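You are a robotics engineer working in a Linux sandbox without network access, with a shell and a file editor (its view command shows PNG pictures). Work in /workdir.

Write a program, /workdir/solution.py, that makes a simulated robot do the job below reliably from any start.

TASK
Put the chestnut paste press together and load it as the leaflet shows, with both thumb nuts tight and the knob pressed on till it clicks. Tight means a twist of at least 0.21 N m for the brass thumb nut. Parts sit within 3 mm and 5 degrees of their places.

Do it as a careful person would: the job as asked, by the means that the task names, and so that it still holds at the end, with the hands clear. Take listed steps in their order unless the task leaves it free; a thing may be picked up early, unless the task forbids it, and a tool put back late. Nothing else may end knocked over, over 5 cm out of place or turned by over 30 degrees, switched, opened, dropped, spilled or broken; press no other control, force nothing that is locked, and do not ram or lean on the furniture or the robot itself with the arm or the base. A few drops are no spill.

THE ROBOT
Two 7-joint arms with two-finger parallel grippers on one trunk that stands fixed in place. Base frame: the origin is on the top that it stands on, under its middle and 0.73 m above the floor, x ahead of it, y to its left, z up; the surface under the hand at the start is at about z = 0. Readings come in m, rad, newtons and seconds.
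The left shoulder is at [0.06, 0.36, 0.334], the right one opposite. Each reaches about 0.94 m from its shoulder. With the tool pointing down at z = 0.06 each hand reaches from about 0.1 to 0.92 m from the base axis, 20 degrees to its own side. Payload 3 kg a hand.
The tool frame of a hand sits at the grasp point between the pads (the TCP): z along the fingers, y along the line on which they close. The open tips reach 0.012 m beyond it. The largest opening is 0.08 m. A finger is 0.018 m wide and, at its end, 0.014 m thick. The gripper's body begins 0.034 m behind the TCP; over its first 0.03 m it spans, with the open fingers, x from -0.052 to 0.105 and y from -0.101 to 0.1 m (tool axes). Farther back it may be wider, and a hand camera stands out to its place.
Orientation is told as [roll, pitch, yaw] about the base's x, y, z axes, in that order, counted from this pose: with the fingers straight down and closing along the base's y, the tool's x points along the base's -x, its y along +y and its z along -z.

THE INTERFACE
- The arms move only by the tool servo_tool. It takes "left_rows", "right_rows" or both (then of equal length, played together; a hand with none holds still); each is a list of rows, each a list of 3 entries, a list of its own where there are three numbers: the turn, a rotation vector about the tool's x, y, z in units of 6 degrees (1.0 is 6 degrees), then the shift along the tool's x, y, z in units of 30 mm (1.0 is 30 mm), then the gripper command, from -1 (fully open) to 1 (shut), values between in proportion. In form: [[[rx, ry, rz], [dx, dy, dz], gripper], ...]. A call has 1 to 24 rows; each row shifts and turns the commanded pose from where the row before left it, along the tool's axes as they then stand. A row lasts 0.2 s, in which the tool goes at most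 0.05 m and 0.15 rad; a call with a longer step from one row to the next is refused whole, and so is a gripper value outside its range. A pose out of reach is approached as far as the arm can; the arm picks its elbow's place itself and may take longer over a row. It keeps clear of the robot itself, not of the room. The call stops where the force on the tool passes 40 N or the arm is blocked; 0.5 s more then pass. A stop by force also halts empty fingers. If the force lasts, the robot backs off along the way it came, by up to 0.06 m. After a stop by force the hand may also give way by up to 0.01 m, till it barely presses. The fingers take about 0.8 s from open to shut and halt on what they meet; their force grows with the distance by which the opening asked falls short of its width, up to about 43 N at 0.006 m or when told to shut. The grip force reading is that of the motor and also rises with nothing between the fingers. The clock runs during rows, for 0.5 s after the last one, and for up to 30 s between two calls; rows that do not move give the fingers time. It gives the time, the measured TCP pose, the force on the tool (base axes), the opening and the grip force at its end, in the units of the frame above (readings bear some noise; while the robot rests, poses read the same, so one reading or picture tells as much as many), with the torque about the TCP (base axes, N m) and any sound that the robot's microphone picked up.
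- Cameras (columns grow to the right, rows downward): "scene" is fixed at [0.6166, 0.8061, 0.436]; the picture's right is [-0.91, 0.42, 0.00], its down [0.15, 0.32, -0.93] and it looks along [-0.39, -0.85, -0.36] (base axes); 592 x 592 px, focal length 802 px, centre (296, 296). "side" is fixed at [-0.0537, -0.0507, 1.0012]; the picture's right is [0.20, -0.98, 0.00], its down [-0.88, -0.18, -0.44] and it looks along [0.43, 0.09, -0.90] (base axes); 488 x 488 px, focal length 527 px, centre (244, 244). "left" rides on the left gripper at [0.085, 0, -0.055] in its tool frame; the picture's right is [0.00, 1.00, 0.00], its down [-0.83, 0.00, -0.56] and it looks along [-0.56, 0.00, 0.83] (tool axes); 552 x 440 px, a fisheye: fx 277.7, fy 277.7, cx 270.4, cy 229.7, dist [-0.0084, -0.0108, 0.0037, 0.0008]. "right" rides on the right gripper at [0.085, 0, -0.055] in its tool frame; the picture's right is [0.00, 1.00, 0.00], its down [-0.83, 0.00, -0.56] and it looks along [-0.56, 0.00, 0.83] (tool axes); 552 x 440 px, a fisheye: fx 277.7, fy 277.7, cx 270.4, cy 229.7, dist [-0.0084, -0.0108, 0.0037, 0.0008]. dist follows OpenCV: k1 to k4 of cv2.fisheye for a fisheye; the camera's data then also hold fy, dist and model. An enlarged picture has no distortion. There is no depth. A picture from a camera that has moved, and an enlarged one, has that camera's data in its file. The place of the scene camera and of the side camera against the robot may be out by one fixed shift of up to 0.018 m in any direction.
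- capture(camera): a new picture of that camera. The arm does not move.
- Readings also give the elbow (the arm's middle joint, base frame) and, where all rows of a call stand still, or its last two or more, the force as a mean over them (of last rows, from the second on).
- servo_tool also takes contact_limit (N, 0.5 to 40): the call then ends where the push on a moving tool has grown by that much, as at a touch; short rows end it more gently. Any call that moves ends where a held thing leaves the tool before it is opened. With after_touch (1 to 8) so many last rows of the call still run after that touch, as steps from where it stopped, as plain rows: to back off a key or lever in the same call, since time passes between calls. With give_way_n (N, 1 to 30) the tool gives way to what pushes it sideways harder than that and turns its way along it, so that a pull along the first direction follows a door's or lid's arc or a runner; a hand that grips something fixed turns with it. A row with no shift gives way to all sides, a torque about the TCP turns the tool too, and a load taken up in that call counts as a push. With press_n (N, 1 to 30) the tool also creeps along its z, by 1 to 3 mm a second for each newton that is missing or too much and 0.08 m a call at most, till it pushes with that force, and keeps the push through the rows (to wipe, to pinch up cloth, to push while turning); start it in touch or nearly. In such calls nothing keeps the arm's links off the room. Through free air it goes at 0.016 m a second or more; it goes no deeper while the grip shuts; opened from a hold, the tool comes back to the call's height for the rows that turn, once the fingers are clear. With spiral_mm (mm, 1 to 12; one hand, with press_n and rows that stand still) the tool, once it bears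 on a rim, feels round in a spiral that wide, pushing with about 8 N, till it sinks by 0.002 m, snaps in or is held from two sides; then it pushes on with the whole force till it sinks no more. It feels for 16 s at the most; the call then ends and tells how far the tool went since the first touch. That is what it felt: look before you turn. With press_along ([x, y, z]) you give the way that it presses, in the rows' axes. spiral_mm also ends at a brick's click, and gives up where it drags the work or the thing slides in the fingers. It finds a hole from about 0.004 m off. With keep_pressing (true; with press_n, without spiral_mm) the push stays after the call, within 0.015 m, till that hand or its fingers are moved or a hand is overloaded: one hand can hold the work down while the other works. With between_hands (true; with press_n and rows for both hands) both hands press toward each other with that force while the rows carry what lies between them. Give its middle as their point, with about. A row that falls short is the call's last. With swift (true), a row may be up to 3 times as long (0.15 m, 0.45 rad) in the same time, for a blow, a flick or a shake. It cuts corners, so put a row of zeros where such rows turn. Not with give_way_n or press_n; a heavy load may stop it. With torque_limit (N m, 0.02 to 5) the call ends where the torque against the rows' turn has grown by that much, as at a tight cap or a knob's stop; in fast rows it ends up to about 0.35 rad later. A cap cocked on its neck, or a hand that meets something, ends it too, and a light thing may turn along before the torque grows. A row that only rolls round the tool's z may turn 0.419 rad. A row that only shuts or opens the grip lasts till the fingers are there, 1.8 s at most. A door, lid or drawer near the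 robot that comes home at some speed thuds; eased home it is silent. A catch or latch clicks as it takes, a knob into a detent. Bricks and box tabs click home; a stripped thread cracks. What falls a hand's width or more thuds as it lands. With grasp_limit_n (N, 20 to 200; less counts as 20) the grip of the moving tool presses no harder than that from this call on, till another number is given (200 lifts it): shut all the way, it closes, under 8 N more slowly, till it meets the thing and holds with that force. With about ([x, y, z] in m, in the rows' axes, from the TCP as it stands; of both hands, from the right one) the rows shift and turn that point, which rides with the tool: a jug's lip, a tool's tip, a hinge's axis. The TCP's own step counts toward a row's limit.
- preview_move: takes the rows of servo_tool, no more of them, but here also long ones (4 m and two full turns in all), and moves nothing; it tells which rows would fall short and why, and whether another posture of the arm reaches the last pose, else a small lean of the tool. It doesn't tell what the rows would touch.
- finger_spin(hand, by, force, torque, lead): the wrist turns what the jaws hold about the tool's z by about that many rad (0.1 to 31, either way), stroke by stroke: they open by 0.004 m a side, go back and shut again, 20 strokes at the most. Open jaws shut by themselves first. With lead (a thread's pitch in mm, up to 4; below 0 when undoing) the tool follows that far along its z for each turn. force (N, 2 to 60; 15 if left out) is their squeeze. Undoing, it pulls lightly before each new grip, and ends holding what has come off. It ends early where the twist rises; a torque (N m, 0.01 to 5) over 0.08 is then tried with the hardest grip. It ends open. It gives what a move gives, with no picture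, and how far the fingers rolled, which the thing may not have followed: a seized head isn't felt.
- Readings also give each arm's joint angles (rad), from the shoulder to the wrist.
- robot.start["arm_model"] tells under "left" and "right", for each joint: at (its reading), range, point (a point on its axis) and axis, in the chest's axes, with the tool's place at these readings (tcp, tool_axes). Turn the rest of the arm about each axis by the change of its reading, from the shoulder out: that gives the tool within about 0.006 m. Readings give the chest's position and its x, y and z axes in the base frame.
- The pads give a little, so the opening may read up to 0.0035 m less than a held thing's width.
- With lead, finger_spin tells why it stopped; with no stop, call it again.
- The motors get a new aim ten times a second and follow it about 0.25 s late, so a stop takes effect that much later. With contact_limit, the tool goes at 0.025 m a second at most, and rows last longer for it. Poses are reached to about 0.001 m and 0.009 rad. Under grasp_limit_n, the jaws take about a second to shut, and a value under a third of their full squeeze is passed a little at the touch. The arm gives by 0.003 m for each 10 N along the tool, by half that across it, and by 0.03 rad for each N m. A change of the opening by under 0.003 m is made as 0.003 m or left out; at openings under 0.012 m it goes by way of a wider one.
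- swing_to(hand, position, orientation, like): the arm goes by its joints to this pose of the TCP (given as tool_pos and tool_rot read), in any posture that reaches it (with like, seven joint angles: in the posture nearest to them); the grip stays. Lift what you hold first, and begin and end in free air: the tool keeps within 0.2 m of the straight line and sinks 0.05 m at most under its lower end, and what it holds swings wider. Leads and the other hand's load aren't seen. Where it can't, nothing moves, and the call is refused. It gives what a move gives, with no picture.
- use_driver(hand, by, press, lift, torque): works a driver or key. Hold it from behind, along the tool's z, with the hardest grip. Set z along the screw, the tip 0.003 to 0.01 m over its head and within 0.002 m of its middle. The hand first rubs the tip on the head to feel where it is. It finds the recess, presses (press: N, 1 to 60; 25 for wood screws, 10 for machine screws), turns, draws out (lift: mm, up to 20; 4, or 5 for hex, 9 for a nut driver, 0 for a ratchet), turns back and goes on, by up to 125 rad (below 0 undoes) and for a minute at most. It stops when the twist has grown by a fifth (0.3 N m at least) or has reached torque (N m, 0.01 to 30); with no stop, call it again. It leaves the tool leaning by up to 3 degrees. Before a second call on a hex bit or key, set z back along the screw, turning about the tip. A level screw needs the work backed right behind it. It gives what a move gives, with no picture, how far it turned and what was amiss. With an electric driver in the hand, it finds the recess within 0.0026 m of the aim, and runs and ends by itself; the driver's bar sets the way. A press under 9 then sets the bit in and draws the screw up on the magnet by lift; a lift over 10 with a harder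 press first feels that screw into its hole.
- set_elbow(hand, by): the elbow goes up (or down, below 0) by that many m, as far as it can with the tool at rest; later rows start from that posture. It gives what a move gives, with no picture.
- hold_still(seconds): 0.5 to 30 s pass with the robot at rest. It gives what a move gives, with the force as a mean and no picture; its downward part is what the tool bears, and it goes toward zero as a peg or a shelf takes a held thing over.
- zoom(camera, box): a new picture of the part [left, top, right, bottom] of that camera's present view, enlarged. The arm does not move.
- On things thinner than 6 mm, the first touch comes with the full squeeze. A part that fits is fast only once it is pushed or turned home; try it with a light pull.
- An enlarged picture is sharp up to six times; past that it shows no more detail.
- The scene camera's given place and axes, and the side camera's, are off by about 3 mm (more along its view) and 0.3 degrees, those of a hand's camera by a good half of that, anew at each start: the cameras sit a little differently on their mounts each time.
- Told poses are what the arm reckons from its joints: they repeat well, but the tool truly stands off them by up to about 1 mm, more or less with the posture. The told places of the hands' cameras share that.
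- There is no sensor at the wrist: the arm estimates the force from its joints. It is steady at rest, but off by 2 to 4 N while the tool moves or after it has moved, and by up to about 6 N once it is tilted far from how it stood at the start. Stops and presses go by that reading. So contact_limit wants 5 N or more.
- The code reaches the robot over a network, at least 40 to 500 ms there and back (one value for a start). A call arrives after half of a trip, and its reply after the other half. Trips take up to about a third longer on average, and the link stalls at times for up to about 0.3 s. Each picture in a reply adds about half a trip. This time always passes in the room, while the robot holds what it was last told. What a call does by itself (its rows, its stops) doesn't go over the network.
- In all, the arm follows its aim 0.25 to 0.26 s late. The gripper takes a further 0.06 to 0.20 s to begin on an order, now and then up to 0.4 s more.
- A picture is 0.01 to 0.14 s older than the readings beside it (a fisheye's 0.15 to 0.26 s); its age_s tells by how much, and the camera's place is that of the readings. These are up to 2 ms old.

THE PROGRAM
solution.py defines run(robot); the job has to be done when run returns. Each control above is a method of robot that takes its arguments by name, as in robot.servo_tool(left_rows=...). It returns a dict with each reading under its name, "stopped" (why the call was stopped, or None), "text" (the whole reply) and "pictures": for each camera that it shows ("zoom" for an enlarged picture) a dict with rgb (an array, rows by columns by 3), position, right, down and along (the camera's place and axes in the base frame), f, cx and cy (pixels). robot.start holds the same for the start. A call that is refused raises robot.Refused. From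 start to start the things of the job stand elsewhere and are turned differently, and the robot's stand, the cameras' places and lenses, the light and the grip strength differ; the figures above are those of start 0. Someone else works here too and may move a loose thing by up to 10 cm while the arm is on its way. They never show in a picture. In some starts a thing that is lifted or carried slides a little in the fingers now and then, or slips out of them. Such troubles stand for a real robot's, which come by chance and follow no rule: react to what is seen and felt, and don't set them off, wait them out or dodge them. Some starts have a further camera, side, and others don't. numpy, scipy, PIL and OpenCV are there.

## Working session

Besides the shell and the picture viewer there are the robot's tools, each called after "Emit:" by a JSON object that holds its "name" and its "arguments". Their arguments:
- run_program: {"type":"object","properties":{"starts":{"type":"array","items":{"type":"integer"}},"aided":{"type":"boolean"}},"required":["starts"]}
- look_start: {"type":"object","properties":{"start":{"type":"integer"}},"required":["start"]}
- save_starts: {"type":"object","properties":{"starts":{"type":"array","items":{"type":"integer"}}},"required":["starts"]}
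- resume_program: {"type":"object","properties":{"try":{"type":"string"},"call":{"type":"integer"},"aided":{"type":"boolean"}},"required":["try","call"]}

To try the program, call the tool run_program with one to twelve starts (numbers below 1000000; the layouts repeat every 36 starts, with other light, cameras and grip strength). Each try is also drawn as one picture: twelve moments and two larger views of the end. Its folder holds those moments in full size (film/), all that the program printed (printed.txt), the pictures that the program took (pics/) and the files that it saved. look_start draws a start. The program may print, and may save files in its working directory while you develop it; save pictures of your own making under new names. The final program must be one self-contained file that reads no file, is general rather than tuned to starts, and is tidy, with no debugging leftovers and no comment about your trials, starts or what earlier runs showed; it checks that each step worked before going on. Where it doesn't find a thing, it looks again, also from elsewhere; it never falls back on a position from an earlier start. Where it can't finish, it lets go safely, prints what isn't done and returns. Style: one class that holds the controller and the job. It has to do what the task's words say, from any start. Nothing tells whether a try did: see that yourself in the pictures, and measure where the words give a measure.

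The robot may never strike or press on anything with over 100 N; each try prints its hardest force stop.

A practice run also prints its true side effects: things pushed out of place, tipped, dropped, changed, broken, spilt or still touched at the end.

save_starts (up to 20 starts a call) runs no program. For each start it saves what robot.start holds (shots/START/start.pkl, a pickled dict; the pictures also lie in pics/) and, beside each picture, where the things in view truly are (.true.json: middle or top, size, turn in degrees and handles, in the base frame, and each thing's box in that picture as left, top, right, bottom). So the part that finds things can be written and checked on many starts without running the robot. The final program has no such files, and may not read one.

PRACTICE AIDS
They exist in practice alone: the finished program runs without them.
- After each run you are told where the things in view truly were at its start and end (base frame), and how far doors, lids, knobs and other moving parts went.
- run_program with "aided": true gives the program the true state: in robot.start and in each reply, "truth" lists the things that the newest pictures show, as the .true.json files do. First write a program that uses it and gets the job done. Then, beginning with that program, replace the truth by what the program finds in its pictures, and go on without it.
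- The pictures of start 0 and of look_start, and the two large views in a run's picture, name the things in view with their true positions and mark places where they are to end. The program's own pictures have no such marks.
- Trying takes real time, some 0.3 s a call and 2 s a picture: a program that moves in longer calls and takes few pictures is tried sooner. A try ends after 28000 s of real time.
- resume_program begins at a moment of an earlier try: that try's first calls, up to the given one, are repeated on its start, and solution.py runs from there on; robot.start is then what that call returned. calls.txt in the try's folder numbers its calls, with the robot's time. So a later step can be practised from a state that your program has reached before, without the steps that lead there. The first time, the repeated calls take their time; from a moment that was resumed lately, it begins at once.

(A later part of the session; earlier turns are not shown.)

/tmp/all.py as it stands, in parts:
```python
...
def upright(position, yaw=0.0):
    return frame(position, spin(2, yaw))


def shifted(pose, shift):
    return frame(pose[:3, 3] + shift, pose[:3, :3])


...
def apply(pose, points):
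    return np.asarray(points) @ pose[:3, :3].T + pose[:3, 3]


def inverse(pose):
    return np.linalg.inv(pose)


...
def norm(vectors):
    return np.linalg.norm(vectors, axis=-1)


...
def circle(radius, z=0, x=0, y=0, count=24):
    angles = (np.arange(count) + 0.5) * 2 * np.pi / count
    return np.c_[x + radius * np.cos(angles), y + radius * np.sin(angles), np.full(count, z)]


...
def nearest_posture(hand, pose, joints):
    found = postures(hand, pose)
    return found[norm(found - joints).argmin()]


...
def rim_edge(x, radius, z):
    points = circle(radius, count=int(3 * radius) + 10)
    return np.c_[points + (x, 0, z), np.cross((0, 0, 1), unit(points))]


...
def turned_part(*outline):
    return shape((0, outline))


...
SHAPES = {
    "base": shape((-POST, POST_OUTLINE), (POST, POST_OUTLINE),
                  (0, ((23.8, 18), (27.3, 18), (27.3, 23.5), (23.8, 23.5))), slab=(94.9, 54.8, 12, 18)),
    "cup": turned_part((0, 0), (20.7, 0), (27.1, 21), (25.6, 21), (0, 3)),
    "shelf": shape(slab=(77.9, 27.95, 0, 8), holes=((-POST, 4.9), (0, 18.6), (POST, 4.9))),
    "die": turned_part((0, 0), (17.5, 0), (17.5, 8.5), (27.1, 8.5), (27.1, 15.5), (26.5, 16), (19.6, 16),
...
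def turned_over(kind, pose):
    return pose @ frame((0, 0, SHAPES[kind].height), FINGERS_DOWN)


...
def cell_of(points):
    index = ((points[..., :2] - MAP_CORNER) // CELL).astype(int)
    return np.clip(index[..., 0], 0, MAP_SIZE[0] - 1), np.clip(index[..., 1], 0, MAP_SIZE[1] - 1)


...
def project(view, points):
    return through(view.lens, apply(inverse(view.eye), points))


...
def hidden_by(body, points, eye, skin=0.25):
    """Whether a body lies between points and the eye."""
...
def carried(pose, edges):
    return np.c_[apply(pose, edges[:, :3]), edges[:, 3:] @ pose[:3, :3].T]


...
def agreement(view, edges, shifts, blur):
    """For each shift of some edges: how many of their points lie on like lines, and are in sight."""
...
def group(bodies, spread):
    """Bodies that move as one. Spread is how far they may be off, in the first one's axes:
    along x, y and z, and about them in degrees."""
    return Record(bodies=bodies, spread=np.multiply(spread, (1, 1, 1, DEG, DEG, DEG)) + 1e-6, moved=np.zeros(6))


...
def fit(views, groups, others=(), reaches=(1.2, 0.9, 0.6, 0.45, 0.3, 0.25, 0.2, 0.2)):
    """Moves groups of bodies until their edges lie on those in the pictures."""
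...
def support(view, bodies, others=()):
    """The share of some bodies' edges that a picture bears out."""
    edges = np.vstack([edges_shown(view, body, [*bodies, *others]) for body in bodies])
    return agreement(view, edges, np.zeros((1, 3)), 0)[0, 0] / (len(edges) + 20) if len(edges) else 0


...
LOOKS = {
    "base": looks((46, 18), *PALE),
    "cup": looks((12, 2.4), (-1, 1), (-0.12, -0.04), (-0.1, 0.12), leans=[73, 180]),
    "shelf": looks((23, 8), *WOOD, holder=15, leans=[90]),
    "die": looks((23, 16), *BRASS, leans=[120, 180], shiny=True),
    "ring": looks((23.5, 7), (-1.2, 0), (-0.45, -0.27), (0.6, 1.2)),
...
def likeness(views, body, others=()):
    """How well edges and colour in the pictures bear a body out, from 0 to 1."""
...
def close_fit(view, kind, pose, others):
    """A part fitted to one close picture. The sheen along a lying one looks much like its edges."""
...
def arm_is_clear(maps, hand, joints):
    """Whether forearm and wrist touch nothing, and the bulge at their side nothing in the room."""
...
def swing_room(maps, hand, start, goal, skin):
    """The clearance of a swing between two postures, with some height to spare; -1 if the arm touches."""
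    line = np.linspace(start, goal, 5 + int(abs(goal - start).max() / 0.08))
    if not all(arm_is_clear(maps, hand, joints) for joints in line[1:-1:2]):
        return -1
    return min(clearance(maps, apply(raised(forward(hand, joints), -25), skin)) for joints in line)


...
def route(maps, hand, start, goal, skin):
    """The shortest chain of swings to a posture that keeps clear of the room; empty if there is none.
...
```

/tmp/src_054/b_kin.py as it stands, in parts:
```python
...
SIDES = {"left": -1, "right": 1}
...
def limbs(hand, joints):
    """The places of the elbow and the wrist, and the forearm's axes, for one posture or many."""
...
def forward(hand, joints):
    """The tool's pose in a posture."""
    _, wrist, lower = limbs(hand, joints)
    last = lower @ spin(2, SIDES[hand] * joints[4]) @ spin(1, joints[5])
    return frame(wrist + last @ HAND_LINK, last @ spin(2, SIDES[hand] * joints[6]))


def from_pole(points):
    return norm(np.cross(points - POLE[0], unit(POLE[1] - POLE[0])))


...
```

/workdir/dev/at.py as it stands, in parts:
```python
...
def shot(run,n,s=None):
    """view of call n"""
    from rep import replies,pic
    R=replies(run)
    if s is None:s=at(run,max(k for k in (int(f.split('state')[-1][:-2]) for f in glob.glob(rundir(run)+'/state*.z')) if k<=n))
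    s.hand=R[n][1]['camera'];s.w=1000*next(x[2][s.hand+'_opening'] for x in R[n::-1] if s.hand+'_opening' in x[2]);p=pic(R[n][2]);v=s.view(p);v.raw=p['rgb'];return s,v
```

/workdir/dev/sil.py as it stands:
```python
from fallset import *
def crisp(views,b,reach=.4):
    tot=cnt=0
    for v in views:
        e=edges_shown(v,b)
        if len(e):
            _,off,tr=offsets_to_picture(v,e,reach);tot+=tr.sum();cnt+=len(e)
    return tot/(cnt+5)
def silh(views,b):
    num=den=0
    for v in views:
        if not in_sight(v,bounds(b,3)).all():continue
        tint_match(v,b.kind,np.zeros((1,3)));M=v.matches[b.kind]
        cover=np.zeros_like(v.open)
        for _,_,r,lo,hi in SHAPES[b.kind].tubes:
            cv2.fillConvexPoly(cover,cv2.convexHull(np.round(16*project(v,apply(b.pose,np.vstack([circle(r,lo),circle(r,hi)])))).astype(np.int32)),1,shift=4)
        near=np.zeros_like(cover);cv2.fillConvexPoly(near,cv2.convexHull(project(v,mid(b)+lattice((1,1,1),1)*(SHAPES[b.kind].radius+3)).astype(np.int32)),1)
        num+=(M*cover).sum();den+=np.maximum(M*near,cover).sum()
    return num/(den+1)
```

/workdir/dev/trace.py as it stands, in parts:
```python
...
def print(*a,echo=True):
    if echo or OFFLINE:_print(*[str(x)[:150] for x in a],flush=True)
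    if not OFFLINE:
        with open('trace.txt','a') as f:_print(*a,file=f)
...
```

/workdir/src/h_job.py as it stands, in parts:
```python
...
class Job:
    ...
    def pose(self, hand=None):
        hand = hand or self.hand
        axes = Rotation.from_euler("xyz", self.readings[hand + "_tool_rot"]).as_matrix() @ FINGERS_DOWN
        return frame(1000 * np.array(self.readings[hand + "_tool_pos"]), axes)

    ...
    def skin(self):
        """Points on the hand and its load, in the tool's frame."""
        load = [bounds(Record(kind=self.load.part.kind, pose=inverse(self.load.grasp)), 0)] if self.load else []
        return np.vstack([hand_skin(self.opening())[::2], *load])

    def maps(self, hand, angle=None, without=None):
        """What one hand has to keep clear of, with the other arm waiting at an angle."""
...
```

View /workdir/pics/a.png

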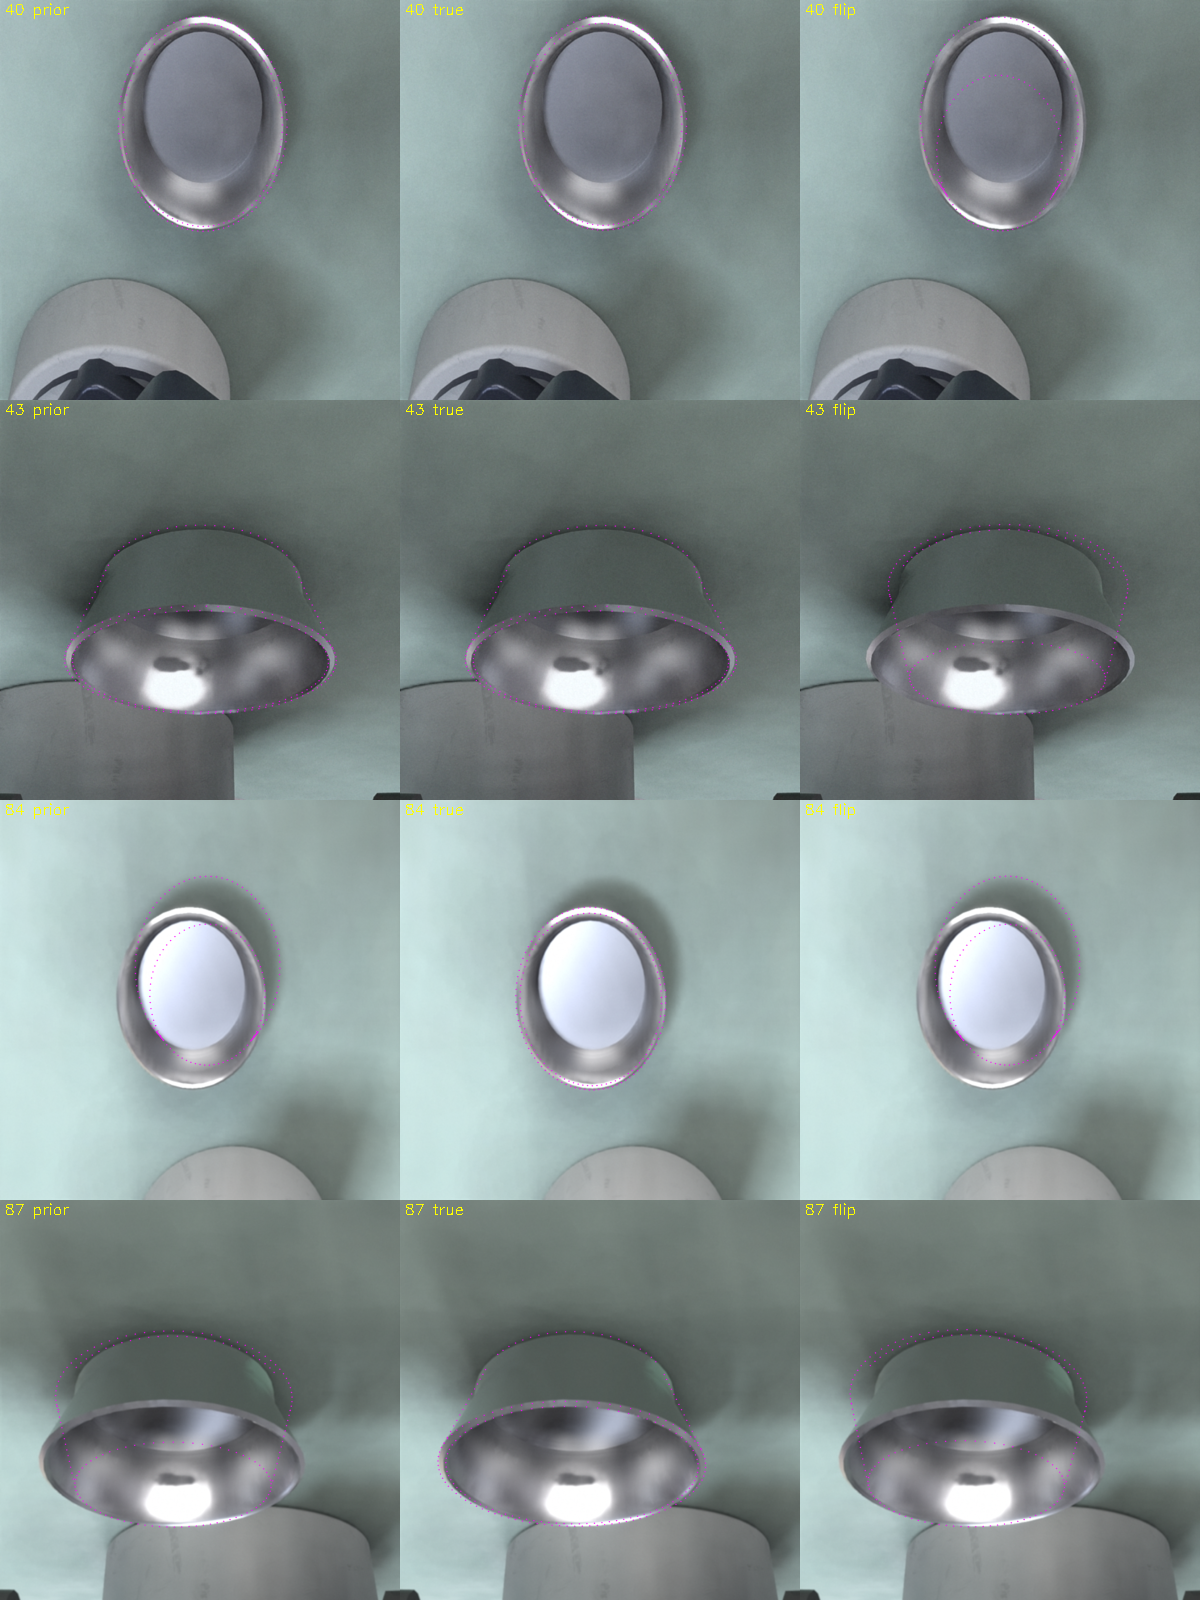

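```bash
cd /workdir && cat src/b_kin.py && cat src/c_parts.py | sed -n 95,197p && dev/py <<'EOF'
from sil import *
run='055_start55'
s=at(run,75)
R=raw(run)
for n in (82,92,104):
    r=R[n][2]
    s.Q={h:np.array(r[h+'_joint angles']) for h in SIDES};s.hand='left';s.w=80
    q=s.Q['left'];maps=s.maps('left')
    elbow,wrist,lower=limbs('left',q)
    spine = np.vstack([np.linspace(elbow, wrist, 9), apply(forward('left', q), [(0, 0, -207)])])
    print(n,q,'clear',arm_is_clear(maps,'left',q),'pole',from_pole(spine).min(),(spine[:,2]-maps.arm[cell_of(spine)]),swing_room(maps,'left',q,q,s.skin()))
EOF
```

```text
# ----------------------------------------------------------------------------------------------
# The robot's arms and hands
# ----------------------------------------------------------------------------------------------

SIDES = {"left": -1, "right": 1}
OTHER = {"left": "right", "right": "left"}
JOINT_LOW = np.array([-2.862, -1.728, -2.862, 0.105, -2.862, -0.576, -3.648])
JOINT_HIGH = np.array([2.862, 1.728, 2.862, 3.037, 2.862, 3.124, 2.077])
UPPER_ARM, FOREARM, HAND_LINK = np.array([[82.5, 0, 316], [-82.5, 0, 384], [-88, 0, 207]])
FOREARM_BULGE = np.array([(0, 80, 0), (0, 80, -60), (0, 70, -120)])
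PARKED = np.array([-1.5, 0.2, 0, 0.6, 0, 2.34, 0])
READY = np.array([0, -0.5, 0, 2.5, 0, 1.14])
POLE = np.array([(-15, 0, 100), (-135, 0, 700)])
POLE_GAP = 160
FINGER_TIP = 12

# The hand without fingers and camera, as boxes in the tool frame: (x from, to, y from, to, z from, to).
HAND_BOXES = [(-22, 22, -101, 101, -50, -33), (-31, 31, -101, 101, -105, -50),
              (-52, -27, -16, 16, -86, -44), (25, 85, -13, 13, -102, -60),
              (-44, 44, -22, 22, -190, -103), (-35, 35, -44, 44, -190, -145), (-35, 35, -92, 92, -145, -103)]
CAMERA_CUBE = frame((85, 0, -55), spin(1, -34 * DEG))


def shoulder(hand):
    return np.array([60.0, -360.0 * SIDES[hand], 334.0])


def limbs(hand, joints):
    """The places of the elbow and the wrist, and the forearm's axes, for one posture or many."""
    q1, q2, q3, q4 = np.transpose(joints)[:4]
    upper = spin(2, SIDES[hand] * q1) @ spin(1, q2) @ spin(2, SIDES[hand] * q3)
    lower = upper @ spin(1, q4)
    elbow = shoulder(hand) + upper @ UPPER_ARM
    return elbow, elbow + lower @ FOREARM, lower


def forward(hand, joints):
    """The tool's pose in a posture."""
    _, wrist, lower = limbs(hand, joints)
    last = lower @ spin(2, SIDES[hand] * joints[4]) @ spin(1, joints[5])
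    return frame(wrist + last @ HAND_LINK, last @ spin(2, SIDES[hand] * joints[6]))


def from_pole(points):
    return norm(np.cross(points - POLE[0], unit(POLE[1] - POLE[0])))


def postures(hand, pose):
    """All joint angles that reach a pose, for a fine sweep of the last joint."""
    side = SIDES[hand]
    q7 = np.linspace(JOINT_LOW[6], JOINT_HIGH[6], 500)
    last = pose[:3, :3] @ spin(2, -side * q7)
    reach = pose[:3, 3] - last @ HAND_LINK - shoulder(hand)
    local = np.einsum("nij,ni->nj", last, reach)
    a, b = norm(UPPER_ARM), norm(FOREARM)
    crook = np.arctan2(UPPER_ARM[0], UPPER_ARM[2]) - np.arctan2(FOREARM[0], FOREARM[2])
    with np.errstate(invalid="ignore"):
        q4 = np.arccos((norm(reach) ** 2 - a * a - b * b) / (2 * a * b)) + crook
        span = spin(1, -q4) @ UPPER_ARM + FOREARM
        spread = np.arccos(span[:, 2] / np.hypot(local[:, 0], local[:, 2]))
    found = []
    for q6 in np.arctan2(-local[:, 0], local[:, 2]) + np.array([spread, -spread]):
        fifth = last @ spin(1, -q6)
        seen = np.einsum("nij,ni->nj", fifth, reach) * span[:, :1]
        q5 = -np.arctan2(seen[:, 1], seen[:, 0])
        upper = fifth @ spin(2, -q5) @ spin(1, -q4)
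        for k in (1, -1):
            found.append(np.c_[side * np.arctan2(k * upper[:, 1, 2], k * upper[:, 0, 2]),
                               k * np.arccos(np.clip(upper[:, 2, 2], -1, 1)),
                               side * np.arctan2(k * upper[:, 2, 1], -k * upper[:, 2, 0]), q4,
                               side * q5, (q6 - JOINT_LOW[5]) % (2 * np.pi) + JOINT_LOW[5], q7])
    found = np.vstack(found)
    return found[((found > JOINT_LOW + 0.03) & (found < JOINT_HIGH - 0.03)).all(1)]


def easiest_posture(hand, pose, below=None):
    """The least strained joint angles for a pose, and their strain (infinite if there are none).

    Given a posture below, they are ones from which the arm can glide down to it. An arm with its
    elbow turned aside can't do that through the upright stand of its shoulder.
    """
    found = postures(hand, pose)
    found = found[(found[:, 1] > -1.25) & (abs(found[:, 2]) < 2.05) & (found[:, 3] > 0.6)]
    if below is None:
        found = found[abs(found[:, 2]) < 1.9]
    elif abs(below[2]) > 0.25 and below[1] > 0:
        found = found[(found[:, 1] > 0.15) & (abs(found - below).max(1) < 1.1)]
    else:
        found = found[abs(found - below).max(1) < 0.7]
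    elbow, wrist, _ = limbs(hand, found)
    spare = from_pole(np.linspace(elbow, wrist, 7)).min(0, initial=np.inf) - POLE_GAP
    room = np.minimum(found - JOINT_LOW, JOINT_HIGH - found)
    strain = (3 * np.exp(-room / 0.15).sum(1) + 3 * np.exp((0.6 - found[:, 3]) / 0.15) + 2 * np.exp(-abs(spare) / 8)
              + 1.5 * np.minimum(abs(found[:, 2]), found[:, 2] ** 2) + 0.7 * found[:, 4] ** 2)
    strain[spare < 0] = np.inf
    return (found[strain.argmin()], strain.min()) if np.isfinite(strain).any() else (None, np.inf)


def nearest_posture(hand, pose, joints):
    found = postures(hand, pose)
    return found[norm(found - joints).argmin()]


def box_skin(box, spacing=6):
    """Points on the surface of a box."""
    ticks = [np.linspace(low, high, int((high - low) / spacing) + 2)
             for low, high in zip(box[::2], box[1::2])]
    grid = np.stack(np.meshgrid(*ticks), -1).reshape(-1, 3)
    return grid[((grid == box[::2]) | (grid == box[1::2])).any(1)]


def finger_boxes(opening):
    gap = opening / 2
    one = [(-9, 9, gap, gap + 14, -6, FINGER_TIP), (-11, 11, gap + 2, gap + 20, -16, -6),
           (-11, 11, gap + 2, gap + 26, -34, -16)]
    return one + [(x0, x1, -y1, -y0, z0, z1) for x0, x1, y0, y1, z0, z1 in one]


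HAND_SKIN = np.vstack([box_skin(box) for box in HAND_BOXES] + [apply(CAMERA_CUBE, box_skin((-15, 15) * 3))])


@lru_cache(64)
def hand_skin(opening):
    return np.vstack([HAND_SKIN] + [box_skin(box, 4) for box in finger_boxes(opening)])


             ((8.8, 54.2, 9.1), (9, 54.25, -3.4)), ((7.5, 48, -5.45), (-6.7, 48, -5.4)),
             ((-8.3, 47.2, -5.3), (-8.9, 42.4, -4.8))]
SHAPES["pads"] = Record(lathes=(), tubes=(), slab=None, creases=np.vstack(
    [line_edge(*np.multiply(line, (1, side, 1))) for line in PAD_LINES for side in (1, -1)]))


def leaflet_step(kind, seat, gates, width, tip, at=0, spots=((0, 0),), short=0):
    """One step of the leaflet.

    The part ends with its underside at the height seat, at the distance at along the line of the
    posts. On the way down it has to pass the gates, each a part that guides it and the height at
    which they meet. It is gripped across width at one of the spots, with the finger tips tip above
    its underside, and is let go short of its seat where the hand cannot follow it all the way.
    Jaws that hold it may read less than its width by some slack.
    """
    return Record(kind=kind, seat=seat, gates=gates, width=width, tip=tip, at=at, spots=spots,
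                  short=short, slack=min(7, 0.75 * width))


ON_POSTS = [("base", POST_TOP)]
LEAFLET = [
    leaflet_step("cup", 18, [("base", 23.5)], 54, 7.5),
    leaflet_step("shelf", 62, ON_POSTS, 11.7, 1.5, spots=((0, -22.15), (0, 22.15))),
    leaflet_step("die", 62, [("shelf", 70)], 39, 17),
    leaflet_step("ring", 78, [("die", 92)], 7, 1.5, spots=((0, -23.2), (0, 23.2)), short=13.5),
    leaflet_step("barrel", 85, [("die", 92)], 49.2, 33),
    leaflet_step("paste", 92, [("barrel", 135)], 36.8, 25, short=20),
    leaflet_step("piston", 127, [("barrel", 135)], 12, 57, short=1),
    leaflet_step("sleeve", 70, ON_POSTS, 18, 71, at=-POST),
    leaflet_step("sleeve", 70, ON_POSTS, 18, 71, at=POST),
    leaflet_step("bar", 152, [("base", 212), *ON_POSTS], 34, 2, spots=((-42, 0), (42, 0))),
    leaflet_step("bush", 152, [("piston", 212), ("piston", 202), ("bar", 162)], 30, 10.5, short=7),
    leaflet_step("nut", 162, ON_POSTS, 28, 3, at=-POST, short=6),
    leaflet_step("nut", 162, ON_POSTS, 28, 3, at=POST, short=6),
    leaflet_step("knob", 203, [("piston", 212)], 38, 5, short=2),
]

# Where a part may be gripped that lies on its side or stands on its head: a height on its axis, and its width there.
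SIDE_GRIPS = {"cup": [(16, 54)], "die": [(14, 54)], "barrel": [(34, 49.2)], "paste": [(22, 36.8)],
              "piston": [(62, 12), (45, 12), (28, 12)], "sleeve": [(68, 18), (45, 18)], "bush": [(13, 30)],
              "nut": [(10, 28)], "knob": [(15, 38)]}
HEAD_GRIPS = {"cup": [(16, 53)], "die": [(12, 54)], "bush": [(10, 30)], "nut": [(7, 28)], "knob": [(15, 38)]}


def bounds(body, margin):
    """Points around a body."""
    form = SHAPES[body.kind]
    if form.slab:
        a, b = np.add(form.slab[:2], margin)
        outline = box_skin((-a, a, -b, b, 0, 0), 15)
    else:
        outline = circle(form.radius + margin, count=12)
    return apply(body.pose, np.vstack([outline, outline + (0, 0, form.height)]))


def corners_of(kind, pose):
    return apply(pose, SHAPES[kind].corners)


def middle_of(kind, pose):
    return apply(pose, (0, 0, SHAPES[kind].height / 2))


def on_side(pose):
    return FALLEN < lean_of(pose) < UPSIDE_DOWN


def turned_over(kind, pose):
    return pose @ frame((0, 0, SHAPES[kind].height), FINGERS_DOWN)


def resting(kind, lean, yaw):
    """The pose of a part that rests on the table at a lean, with its middle above the origin."""
    pose = frame(rotation=spin(2, yaw) @ spin(0 if SHAPES[kind].slab else 1, lean))
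    x, y, _ = middle_of(kind, pose)
    return shifted(pose, (-x, -y, -corners_of(kind, pose)[:, 2].min()))


def levelled(pose):
    return upright(pose[:3, 3] * (1, 1, 0), yaw_of(pose))


def seated(step, base):
    return Record(kind=step.kind, pose=base @ frame((step.at, 0, step.seat)))


def moved_press(press, base):
    """The parts of a press, each in the middle of its seat, with the base in a pose."""
    base = nearest_alike("base", base, press[0].pose)
    return [Record(kind="base", pose=base)] + [seated(step, base) for step in LEAFLET[:len(press) - 1]]


def nearest_alike(kind, pose, other):
    return min(alike(kind, pose), key=lambda pose: norm(turn_between(other, pose)))


def alike(kind, pose):
    """The poses that a part's symmetry makes the same."""
    ends = [pose, turned_over(kind, pose)] if kind in ("barrel", "paste", "sleeve") and on_side(pose) else [pose]
    yaws = range(0, 360, 180 if SHAPES[kind].slab else 10)
    return [end @ upright((0, 0, 0), yaw * DEG) for end in ends for yaw in yaws]


82 [-0.76  1.28  2.05  2.73 -0.66  1.25 -1.02] clear True pole 283.4439227166965 [462.28 463.47 464.65 440.84 442.03 443.22 446.4  447.59 453.78 472.34] 30
92 [-0.86  1.12  2.1   2.79 -0.56  1.11 -1.13] clear True pole 268.7305790515973 [508.77 502.51 496.24 464.98 458.72 452.45 448.19 441.93 440.67 455.48] 30
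104 [-0.74  1.25  2.    2.76 -0.69  1.19 -1.02] clear True pole 269.3718025540473 [464.56 462.68 460.8  433.92 432.04 430.15 430.27 428.39 431.51 450.13] 30
```

```bash
cd /workdir && dev/py <<'EOF'
from sil import *
import time
run='055_start55'
s=at(run,75)
R=raw(run)
r=R[104][2]
s.Q={h:np.array(r[h+'_joint angles']) for h in SIDES};s.hand='left';s.w=80
q0=s.Q['left'];maps=s.maps('left');goal=np.array([-0.1,0.2,0,2.,-0.1,2.1,-0.1])
for d in [(0,0,0),(0,0,25),(0,0,60),(0,0,120),(0,0,180),(80,0,80),(160,0,160)]:
    q=nearest_posture('left',shifted(forward('left',q0),d),q0);t=time.time()
    ch=route(maps,'left',q,goal,s.skin())
    print(d,q,len(ch),[c for c in ch],'%.1f'%(time.time()-t))
print([forward('left',j)[:3,3].round() for j in np.linspace(q0,goal,9)])
EOF
```

```text
(0, 0, 0) [-0.74  1.26  2.    2.76 -0.7   1.19 -1.02] 0 [] 1.7
(0, 0, 25) [-0.74  1.27  2.06  2.73 -0.64  1.24 -1.01] 0 [] 1.9
(0, 0, 60) [-0.72  1.28  2.14  2.67 -0.57  1.31 -1.  ] 2 [array([-1.2 , -0.5 ,  0.  ,  1.5 ,  0.  ,  2.14, -0.55]), array([-0.1,  0.2,  0. ,  2. , -0.1,  2.1, -0.1])] 1.2
(0, 0, 120) [-0.68  1.27  2.26  2.55 -0.48  1.42 -0.96] 2 [array([-0.4 , -0.5 ,  0.  ,  1.5 ,  0.  ,  2.14, -0.1 ]), array([-0.1,  0.2,  0. ,  2. , -0.1,  2.1, -0.1])] 0.1
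(0, 0, 180) [-0.63  1.23  2.35  2.41 -0.4   1.52 -0.94] 2 [array([-0.4 , -0.5 ,  0.  ,  1.5 ,  0.  ,  2.14, -0.1 ]), array([-0.1,  0.2,  0. ,  2. , -0.1,  2.1, -0.1])] 0.1
(80, 0, 80) [-0.78  1.28  2.11  2.52 -0.57  1.45 -1.15] 2 [array([-0.  , -0.5 ,  0.  ,  1.5 ,  0.  ,  2.14, -0.1 ]), array([-0.1,  0.2,  0. ,  2. , -0.1,  2.1, -0.1])] 0.1
(160, 0, 160) [-0.73  1.23  2.16  2.2  -0.51  1.68 -1.25] 2 [array([-0.4 , -0.5 ,  0.  ,  1.5 ,  0.  ,  2.14, -0.1 ]), array([-0.1,  0.2,  0. ,  2. , -0.1,  2.1, -0.1])] 0.1
[array([ 97.,  31., 280.]), array([126.,  54., 209.]), array([163.,  95., 151.]), array([207., 148., 115.]), array([257., 207., 105.]), array([308., 267., 122.]), array([353., 322., 164.]), array([388., 372., 227.]), array([405., 417., 305.])]
```

```bash
cd /workdir && sed -n 1,95p src/c_parts.py
```

```text
# ----------------------------------------------------------------------------------------------
# The parts of the press
# ----------------------------------------------------------------------------------------------

POST = 62
POST_TOP = 178
FALLEN = 30 * DEG
UPSIDE_DOWN = 150 * DEG


def line_edge(start, end):
    """An edge is a row of points, each followed by the direction in which the edge runs there."""
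    start, way = np.array(start, float), np.subtract(end, start)
    count = int(norm(way) / 1.5) + 1
    return np.c_[start + np.outer(np.arange(count) + 0.5, way / count), np.tile(unit(way), (count, 1))]


def rim_edge(x, radius, z):
    points = circle(radius, count=int(3 * radius) + 10)
    return np.c_[points + (x, 0, z), np.cross((0, 0, 1), unit(points))]


def slab_edges(a, b, corner, top):
    edges = []
    for z in (0, top):
        for side in (-1, 1):
            edges.append(line_edge((corner - a, side * b, z), (a - corner, side * b, z)))
            edges.append(line_edge((side * a, corner - b, z), (side * a, b - corner, z)))
    return edges


def tubes_of(x, outline):
    """A turned body as a stack of tubes: x, inner and outer radius, underside and top."""
    corners = np.array(outline, float)
    (r0, z0), (r1, z1) = corners.T, np.roll(corners, 1, 0).T
    levels = np.unique(np.r_[z0, *(np.arange(min(a, b), max(a, b), 2.5)
                                   for a, b in zip(z0[r0 != r1], z1[r0 != r1]))])
    tubes = []
    for low, high in zip(levels, levels[1:]):
        z = (low + high) / 2
        cut = (z0 < z) != (z1 < z)
        radii = r0[cut] + (r1 - r0)[cut] * (z - z0[cut]) / (z1 - z0)[cut]
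        tubes.append((x, radii.min(), radii.max(), low, high))
    return tubes


def shape(*lathes, slab=None, holes=()):
    """Turned bodies (x, outline as (radius, z) corners) and a slab with round holes (x, radius).

    A slab is (half length, half width, corner radius, thickness).
    """
    rims = [(x, r, z) for x, outline in lathes for r, z in outline if r]
    rims += [(x, r, z) for x, r in holes for z in (0, slab[3])]
    creases = np.vstack([rim_edge(*rim) for rim in rims] + (slab_edges(*slab) if slab else []))
    poles = [(x, 0, z) for x, outline in lathes for r, z in outline if not r]
    return Record(lathes=lathes, slab=slab, holes=holes, creases=creases, corners=np.vstack([creases[:, :3], *poles]),
                  tubes=np.array([tube for lathe in lathes for tube in tubes_of(*lathe)]).reshape(-1, 5),
                  height=max(z for _, _, z in rims) if slab else max(z for _, z in lathes[0][1]),
                  radius=np.hypot(*slab[:2]) if slab else max(r for _, r, _ in rims))


def turned_part(*outline):
    return shape((0, outline))


POST_OUTLINE = ((0, 18), (7.9, 18), (7.9, 62), (3.95, 62), (3.95, 176.8), (2.8, 178), (0, 178))
SHAPES = {
    "base": shape((-POST, POST_OUTLINE), (POST, POST_OUTLINE),
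                  (0, ((23.8, 18), (27.3, 18), (27.3, 23.5), (23.8, 23.5))), slab=(94.9, 54.8, 12, 18)),
    "cup": turned_part((0, 0), (20.7, 0), (27.1, 21), (25.6, 21), (0, 3)),
    "shelf": shape(slab=(77.9, 27.95, 0, 8), holes=((-POST, 4.9), (0, 18.6), (POST, 4.9))),
    "die": turned_part((0, 0), (17.5, 0), (17.5, 8.5), (27.1, 8.5), (27.1, 15.5), (26.5, 16), (19.6, 16),
                       (19.6, 26.6), (18.4, 30), (0, 30)),
    "ring": turned_part((20.85, 0), (26.5, 0), (26.95, 0.5), (26.95, 6.5), (26.5, 7), (20.85, 7),
                        (20.05, 6.2), (20.05, 0.8)),
    "barrel": turned_part((20.35, 0), (24.7, 0), (24.7, 50), (20.35, 50)),
    "paste": turned_part((0, 0), (17.1, 0), (18.4, 1.3), (18.4, 34), (17.4, 35), (0, 35)),
    "piston": turned_part((0, 0), (19.1, 0), (19.5, 0.7), (19.5, 11.3), (18.7, 12.2), (6.05, 12.2),
                          (6.05, 75.1), (4, 75.1), (4, 84), (3, 85), (0, 85)),
    "sleeve": turned_part((4.6, 0), (8.5, 0), (9, 0.5), (9, 81.5), (8.5, 82), (5.45, 82), (4.6, 81.15)),
    "bar": shape(slab=(77.9, 16.9, 0, 10), holes=((-POST, 4.8), (0, 10.6), (POST, 4.8))),
    "bush": turned_part((6.6, 0), (9.65, 0), (9.65, 10.3), (15, 10.3), (15, 17.5), (14.5, 18), (7.25, 18),
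                        (6.6, 17.35)),
    "nut": turned_part((5.15, 0), (7.45, 0), (7.9, 0.45), (7.9, 4.4), (13.45, 4.4), (13.95, 4.9), (13.95, 13.5),
                       (13.45, 14), (5.15, 14), (4.3, 13.2), (4.3, 0.8)),
    "knob": turned_part((0, 0), (12.9, 0), (12.9, 11.6), (19, 11.6), (19, 19), (17.7, 21.5), (0, 25)),
}

# The foot of the robot's pole and the bracket on it, which may hide a part.
SHAPES["foot"] = shape((17, ((0, -66), (55, -66), (55, -11), (0, -11))), slab=(93, 30, 0, 43))
POLE_FOOT = Record(kind="foot", pose=frame((-17, 0, 66)))

# The edges of the robot's own wide open pads, by which each hand camera is set right.
PAD_LINES = [((8.95, 42.5, 9.9), (8.8, 53.2, 10.3)), ((8.6, 49.5, 9.5), (8.9, 49.4, -3.4)),
             ((8.8, 54.2, 9.1), (9, 54.25, -3.4)), ((7.5, 48, -5.45), (-6.7, 48, -5.4)),
```

```bash
cd /workdir && cat > dev/closeset.py <<'EOF'
from sil import *
import re
def closeset(kind,runs,what='PART'):
    """close looks of a kind in aided runs: job, view, true record"""
    for d in sorted(sum((glob.glob(f'/workdir/runs/{a}*') for a in runs),[])):
        run=d.split('/')[-1]
        if not os.path.exists(d+'/trace.txt'):continue
        R=None
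        for l in open(d+'/trace.txt'):
            m=re.match(r'#(\d+) \d+s %s %s .*ERR'%(what,kind),l)
            if m:
                n=int(m.group(1));R=R or raw(run)
                try:s,v=shot(run,n)
                except Exception as e:continue
                T=[t for t in R[n][2].get('truth',[]) if NAMES.get(t['name'])==kind]
                if T:
                    c=v.lens.size/2
                    t=min(T,key=lambda t:norm(project(v,np.array(t['centre'])*1000)-c))
                    yield run,n,s,v,t,l
EOF
dev/py <<'EOF'
from closeset import *
rs=np.arange(16,22,.25);zs=np.arange(0,6,.5);S=[];
for run,n,s,v,t,l in closeset('cup',['052','054','055']):
    if t['tilt']>3:continue
    b=close_fit(v,'cup',upright((t['centre'][0]*1000,t['centre'][1]*1000,0)),())
    A=np.zeros((len(rs),len(zs)))
    for i,r in enumerate(rs):
        for j,z in enumerate(zs):
            e=carried(b.pose,rim_edge(0,r,z))
            ray=v.eye[:3,3]-e[:,:3];p=apply(inverse(b.pose),e[:,:3]+ray*((21-z)/ray[:,2:3]));e=e[norm(p[:,:2])<25.4]
            a=agreement(v,e,np.zeros((1,3)),0);A[i,j]=a[0,0]/(a[1,0]+5)
    S.append(A);i,j=np.unravel_index(A.argmax(),A.shape);print(run,n,b.pose[2,3].round(1),rs[i],zs[j],A.max().round(2))
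A=np.mean(S,0);i,j=np.unravel_index(A.argmax(),A.shape);print(rs[i],zs[j]);print(A[i-3:i+4].round(2))
EOF
```

```text
052_start48 42 -1.9 20.0 5.0 0.93
052_start48 45 -1.6 20.0 3.5 0.68
052_start48 92 -1.9 20.0 5.0 0.93
052_start48 95 -1.5 19.75 4.0 0.62
052_start49 43 -1.7 19.75 5.5 0.92
052_start49 46 -1.6 19.5 4.5 0.66
052_start49 93 -1.5 19.75 5.5 0.92
052_start49 96 -1.5 19.5 3.5 0.31
052_start50 43 -1.1 19.75 5.5 0.91
052_start50 46 -1.5 19.75 3.0 0.36
052_start50 94 -1.4 19.75 5.0 0.67
052_start50 97 -1.9 20.5 3.0 0.16
052_start53 40 -1.3 19.75 4.5 0.73
052_start53 43 -0.9 20.25 3.5 0.4
052_start53 221 -1.8 19.75 5.5 0.85
052_start53 224 -1.7 19.75 4.5 0.51
054_start49 42 -1.8 19.75 5.5 0.92
054_start49 45 -1.0 20.0 3.0 0.44
054_start52 41 -1.3 19.5 5.0 0.76
054_start52 44 -1.1 19.75 4.0 0.39
054_start52 65 -1.2 19.75 5.0 0.84
054_start52 68 -1.7 19.75 4.5 0.52
054_start52 114 -1.0 19.75 5.0 0.84
054_start52 117 -1.6 20.0 4.0 0.58
054_start55 40 -2.5 19.75 5.5 0.63
054_start55 43 -0.9 20.75 3.5 0.51
054_start55 84 -0.4 20.0 0.0 0.78
054_start55 87 0.1 21.0 1.0 0.43
054_start55 137 -0.7 19.5 4.5 0.77
054_start55 140 -1.7 19.75 4.5 0.46
054_start72 45 -2.2 19.5 5.5 0.65
054_start72 48 -1.8 19.75 4.0 0.36
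055_start38 41 -1.2 19.75 5.5 0.84
055_start38 44 -1.8 20.0 4.0 0.21
055_start38 64 -2.5 20.0 3.5 0.67
055_start38 67 0.2 20.0 0.0 0.53
055_start42 42 -2.0 19.75 5.5 0.92
055_start42 45 0.5 19.5 3.5 0.51
055_start52 41 -1.4 19.5 5.0 0.77
055_start52 44 -1.2 20.0 4.0 0.32
055_start52 65 -1.2 20.0 4.0 0.87
055_start52 68 0.2 20.25 3.5 0.7
055_start52 108 -1.4 20.0 4.0 0.85
055_start52 111 -1.8 19.75 4.5 0.58
055_start55 40 -2.4 19.5 5.5 0.65
055_start55 43 -0.9 20.75 3.5 0.53
055_start55 84 -1.2 19.5 5.5 0.89
055_start55 87 -0.9 19.0 4.5 0.51
20.0 4.0
[[0.31 0.32 0.32 0.31 0.31 0.33 0.33 0.36 0.41 0.46 0.44 0.4 ]
 [0.33 0.34 0.34 0.33 0.35 0.38 0.39 0.44 0.51 0.54 0.51 0.47]
 [0.35 0.35 0.35 0.36 0.4  0.41 0.45 0.5  0.57 0.56 0.5  0.46]
 [0.36 0.37 0.36 0.39 0.42 0.44 0.49 0.52 0.57 0.49 0.43 0.42]
 [0.38 0.38 0.39 0.41 0.42 0.44 0.47 0.5  0.48 0.39 0.35 0.32]
 [0.39 0.39 0.4  0.41 0.41 0.43 0.43 0.45 0.35 0.28 0.25 0.24]
 [0.38 0.39 0.4  0.39 0.4  0.4  0.39 0.37 0.26 0.21 0.2  0.21]]
```

```bash
cd /workdir && dev/py <<'EOF'
from closeset import *
C=[]
for run,n,s,v,t,l in closeset('cup',['052','054','055']):
    if t['tilt']>3:continue
    C.append((v,upright((t['centre'][0]*1000,t['centre'][1]*1000,0))))
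rims=[[20.7,0],[27.1,21],[25.6,21],[19.9,3]]
for it in range(3):
    SHAPES['cup']=turned_part((0,0),*map(tuple,rims),(0,rims[3][1]))
    B=[]
    for v,p in C:
        b=Record(kind='cup',pose=p.copy());fit([v],[group([b],(1,1,.3,0,0,0))]);B.append(b)
    print(it,np.round(rims,2).tolist(),'sup',np.mean([support(v,[b]) for (v,p),b in zip(C,B)]).round(3),'z',np.mean([b.pose[2,3] for b in B]).round(2),'xy',np.mean([norm((b.pose-p)[:2,3]) for (v,p),b in zip(C,B)]).round(2))
    for k in range(4):
        rs=rims[k][0]+np.arange(-.8,.81,.2);zs=rims[k][1]+np.arange(-1.5,1.6,.3);A=np.zeros((len(rs),len(zs)))
        for (v,p),b in zip(C,B):
            e0=carried(b.pose,rim_edge(0,*rims[k]));keep=~hidden_by(b,e0[:,:3],v.eye[:3,3],.6);e0=rim_edge(0,*rims[k])[keep]
            if len(e0)<5:continue
            for i,r in enumerate(rs):
                for j,z in enumerate(zs):
                    e=e0.copy();e[:,:2]*=r/rims[k][0];e[:,2]=z
                    A[i,j]+=agreement(v,carried(b.pose,e),np.zeros((1,3)),0)[0,0]/len(e)
        i,j=np.unravel_index(A.argmax(),A.shape);print('  ',k,rs[i].round(2),zs[j].round(2),(A.max()/len(C)).round(2),(A[4,5]/len(C)).round(2));rims[k]=[rs[i],max(zs[j],0)]
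EOF
```

```text
0 [[20.7, 0.0], [27.1, 21.0], [25.6, 21.0], [19.9, 3.0]] sup 0.517 z -0.01 xy 0.61
   0 21.5 0.9 0.35 0.23
   1 26.9 20.1 0.69 0.42
   2 25.8 21.0 0.67 0.63
   3 19.1 1.5 0.0 0.0
1 [[21.5, 0.9], [26.9, 20.1], [25.8, 21.0], [19.1, 1.5]] sup 0.594 z -0.04 xy 0.61
   0 21.7 1.5 0.46 0.41
   1 26.9 20.1 0.74 0.74
   2 25.8 21.0 0.71 0.71
   3 18.3 0.0 0.0 0.0
2 [[21.7, 1.5], [26.9, 20.1], [25.8, 21.0], [18.3, 0.0]] sup 0.65 z -0.05 xy 0.62
   0 21.7 1.5 0.47 0.47
   1 26.9 20.1 0.74 0.74
   2 25.8 21.0 0.71 0.71
   3 19.1 1.5 0.32 0.17
```

```bash
cd /workdir && dev/py <<'EOF'
from closeset import *
C=[]
for run,n,s,v,t,l in closeset('cup',['052','054','055']):
    if t['tilt']>3:continue
    C.append((v,upright((t['centre'][0]*1000,t['centre'][1]*1000,0))))
def report(name):
    out=[]
    for v,p in C:
        b=close_fit(v,'cup',shifted(p,(2,-2,0)),());o=close_fit(v,'cup',turned_over('cup',p),())
        out.append([support(v,[b]),likeness([v],b),support(v,[o])/support(v,[b]),b.pose[2,3],norm((b.pose-p)[:2,3])])
    out=np.array(out);print(name,'sup like flip z xy: mean',out.mean(0),'min',out.min(0),'max',out.max(0))
report('old')
rims=[[21.3,0],[26.9,20.1],[25.8,21],[19.9,3]]
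for it in range(2):
    SHAPES['cup']=turned_part((0,0),*map(tuple,rims),(0,rims[3][1]))
    B=[]
    for v,p in C:
        b=Record(kind='cup',pose=p.copy());fit([v],[group([b],(1,1,.3,0,0,0))]);B.append(b)
    for k in (3,):
        rs=rims[k][0]+np.arange(-.8,.81,.2);zs=rims[k][1]+np.arange(-1.5,1.6,.3);A=np.zeros((len(rs),len(zs)))
        for (v,p),b in zip(C,B):
            e0=carried(b.pose,rim_edge(0,*rims[k]));keep=~hidden_by(b,e0[:,:3]+(0,0,1),v.eye[:3,3]);e0=rim_edge(0,*rims[k])[keep]
            if len(e0)<5:continue
            for i,r in enumerate(rs):
                for j,z in enumerate(zs):
                    e=e0.copy();e[:,:2]*=r/rims[k][0];e[:,2]=z
                    A[i,j]+=agreement(v,carried(b.pose,e),np.zeros((1,3)),0)[0,0]/len(e)
        i,j=np.unravel_index(A.argmax(),A.shape);print('  ',k,rs[i].round(2),zs[j].round(2),(A.max()/len(C)).round(2),(A[4,5]/len(C)).round(2));rims[k]=[rs[i],max(zs[j],0)]
SHAPES['cup']=turned_part((0,0),*map(tuple,rims),(0,rims[3][1]))
report('new')
for pr in [(8,12),(10,16),(6,10)]:
    LOOKS['cup'].probe=circle(*pr,count=9)
    report(str(pr))
EOF
```

```text
old sup like flip z xy: mean [ 0.61  0.63  0.6  -1.35  0.92] min [ 0.37  0.23  0.27 -2.54  0.17] max [0.75 0.8  0.89 0.46 2.55]
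   3 19.7 3.3 0.64 0.61
   3 19.7 3.6 0.64 0.63
new sup like flip z xy: mean [0.71 0.71 0.52 0.3  0.86] min [ 0.54  0.34  0.22 -0.54  0.13] max [0.82 0.85 0.79 1.34 2.03]
(8, 12) sup like flip z xy: mean [0.71 0.73 0.52 0.3  0.86] min [ 0.54  0.57  0.22 -0.54  0.13] max [0.82 0.85 0.79 1.34 2.03]
(10, 16) sup like flip z xy: mean [0.71 0.73 0.52 0.3  0.86] min [ 0.54  0.57  0.22 -0.54  0.13] max [0.82 0.85 0.79 1.34 2.03]
(6, 10) sup like flip z xy: mean [0.71 0.73 0.52 0.3  0.86] min [ 0.54  0.57  0.22 -0.54  0.13] max [0.82 0.85 0.79 1.34 2.03]
```

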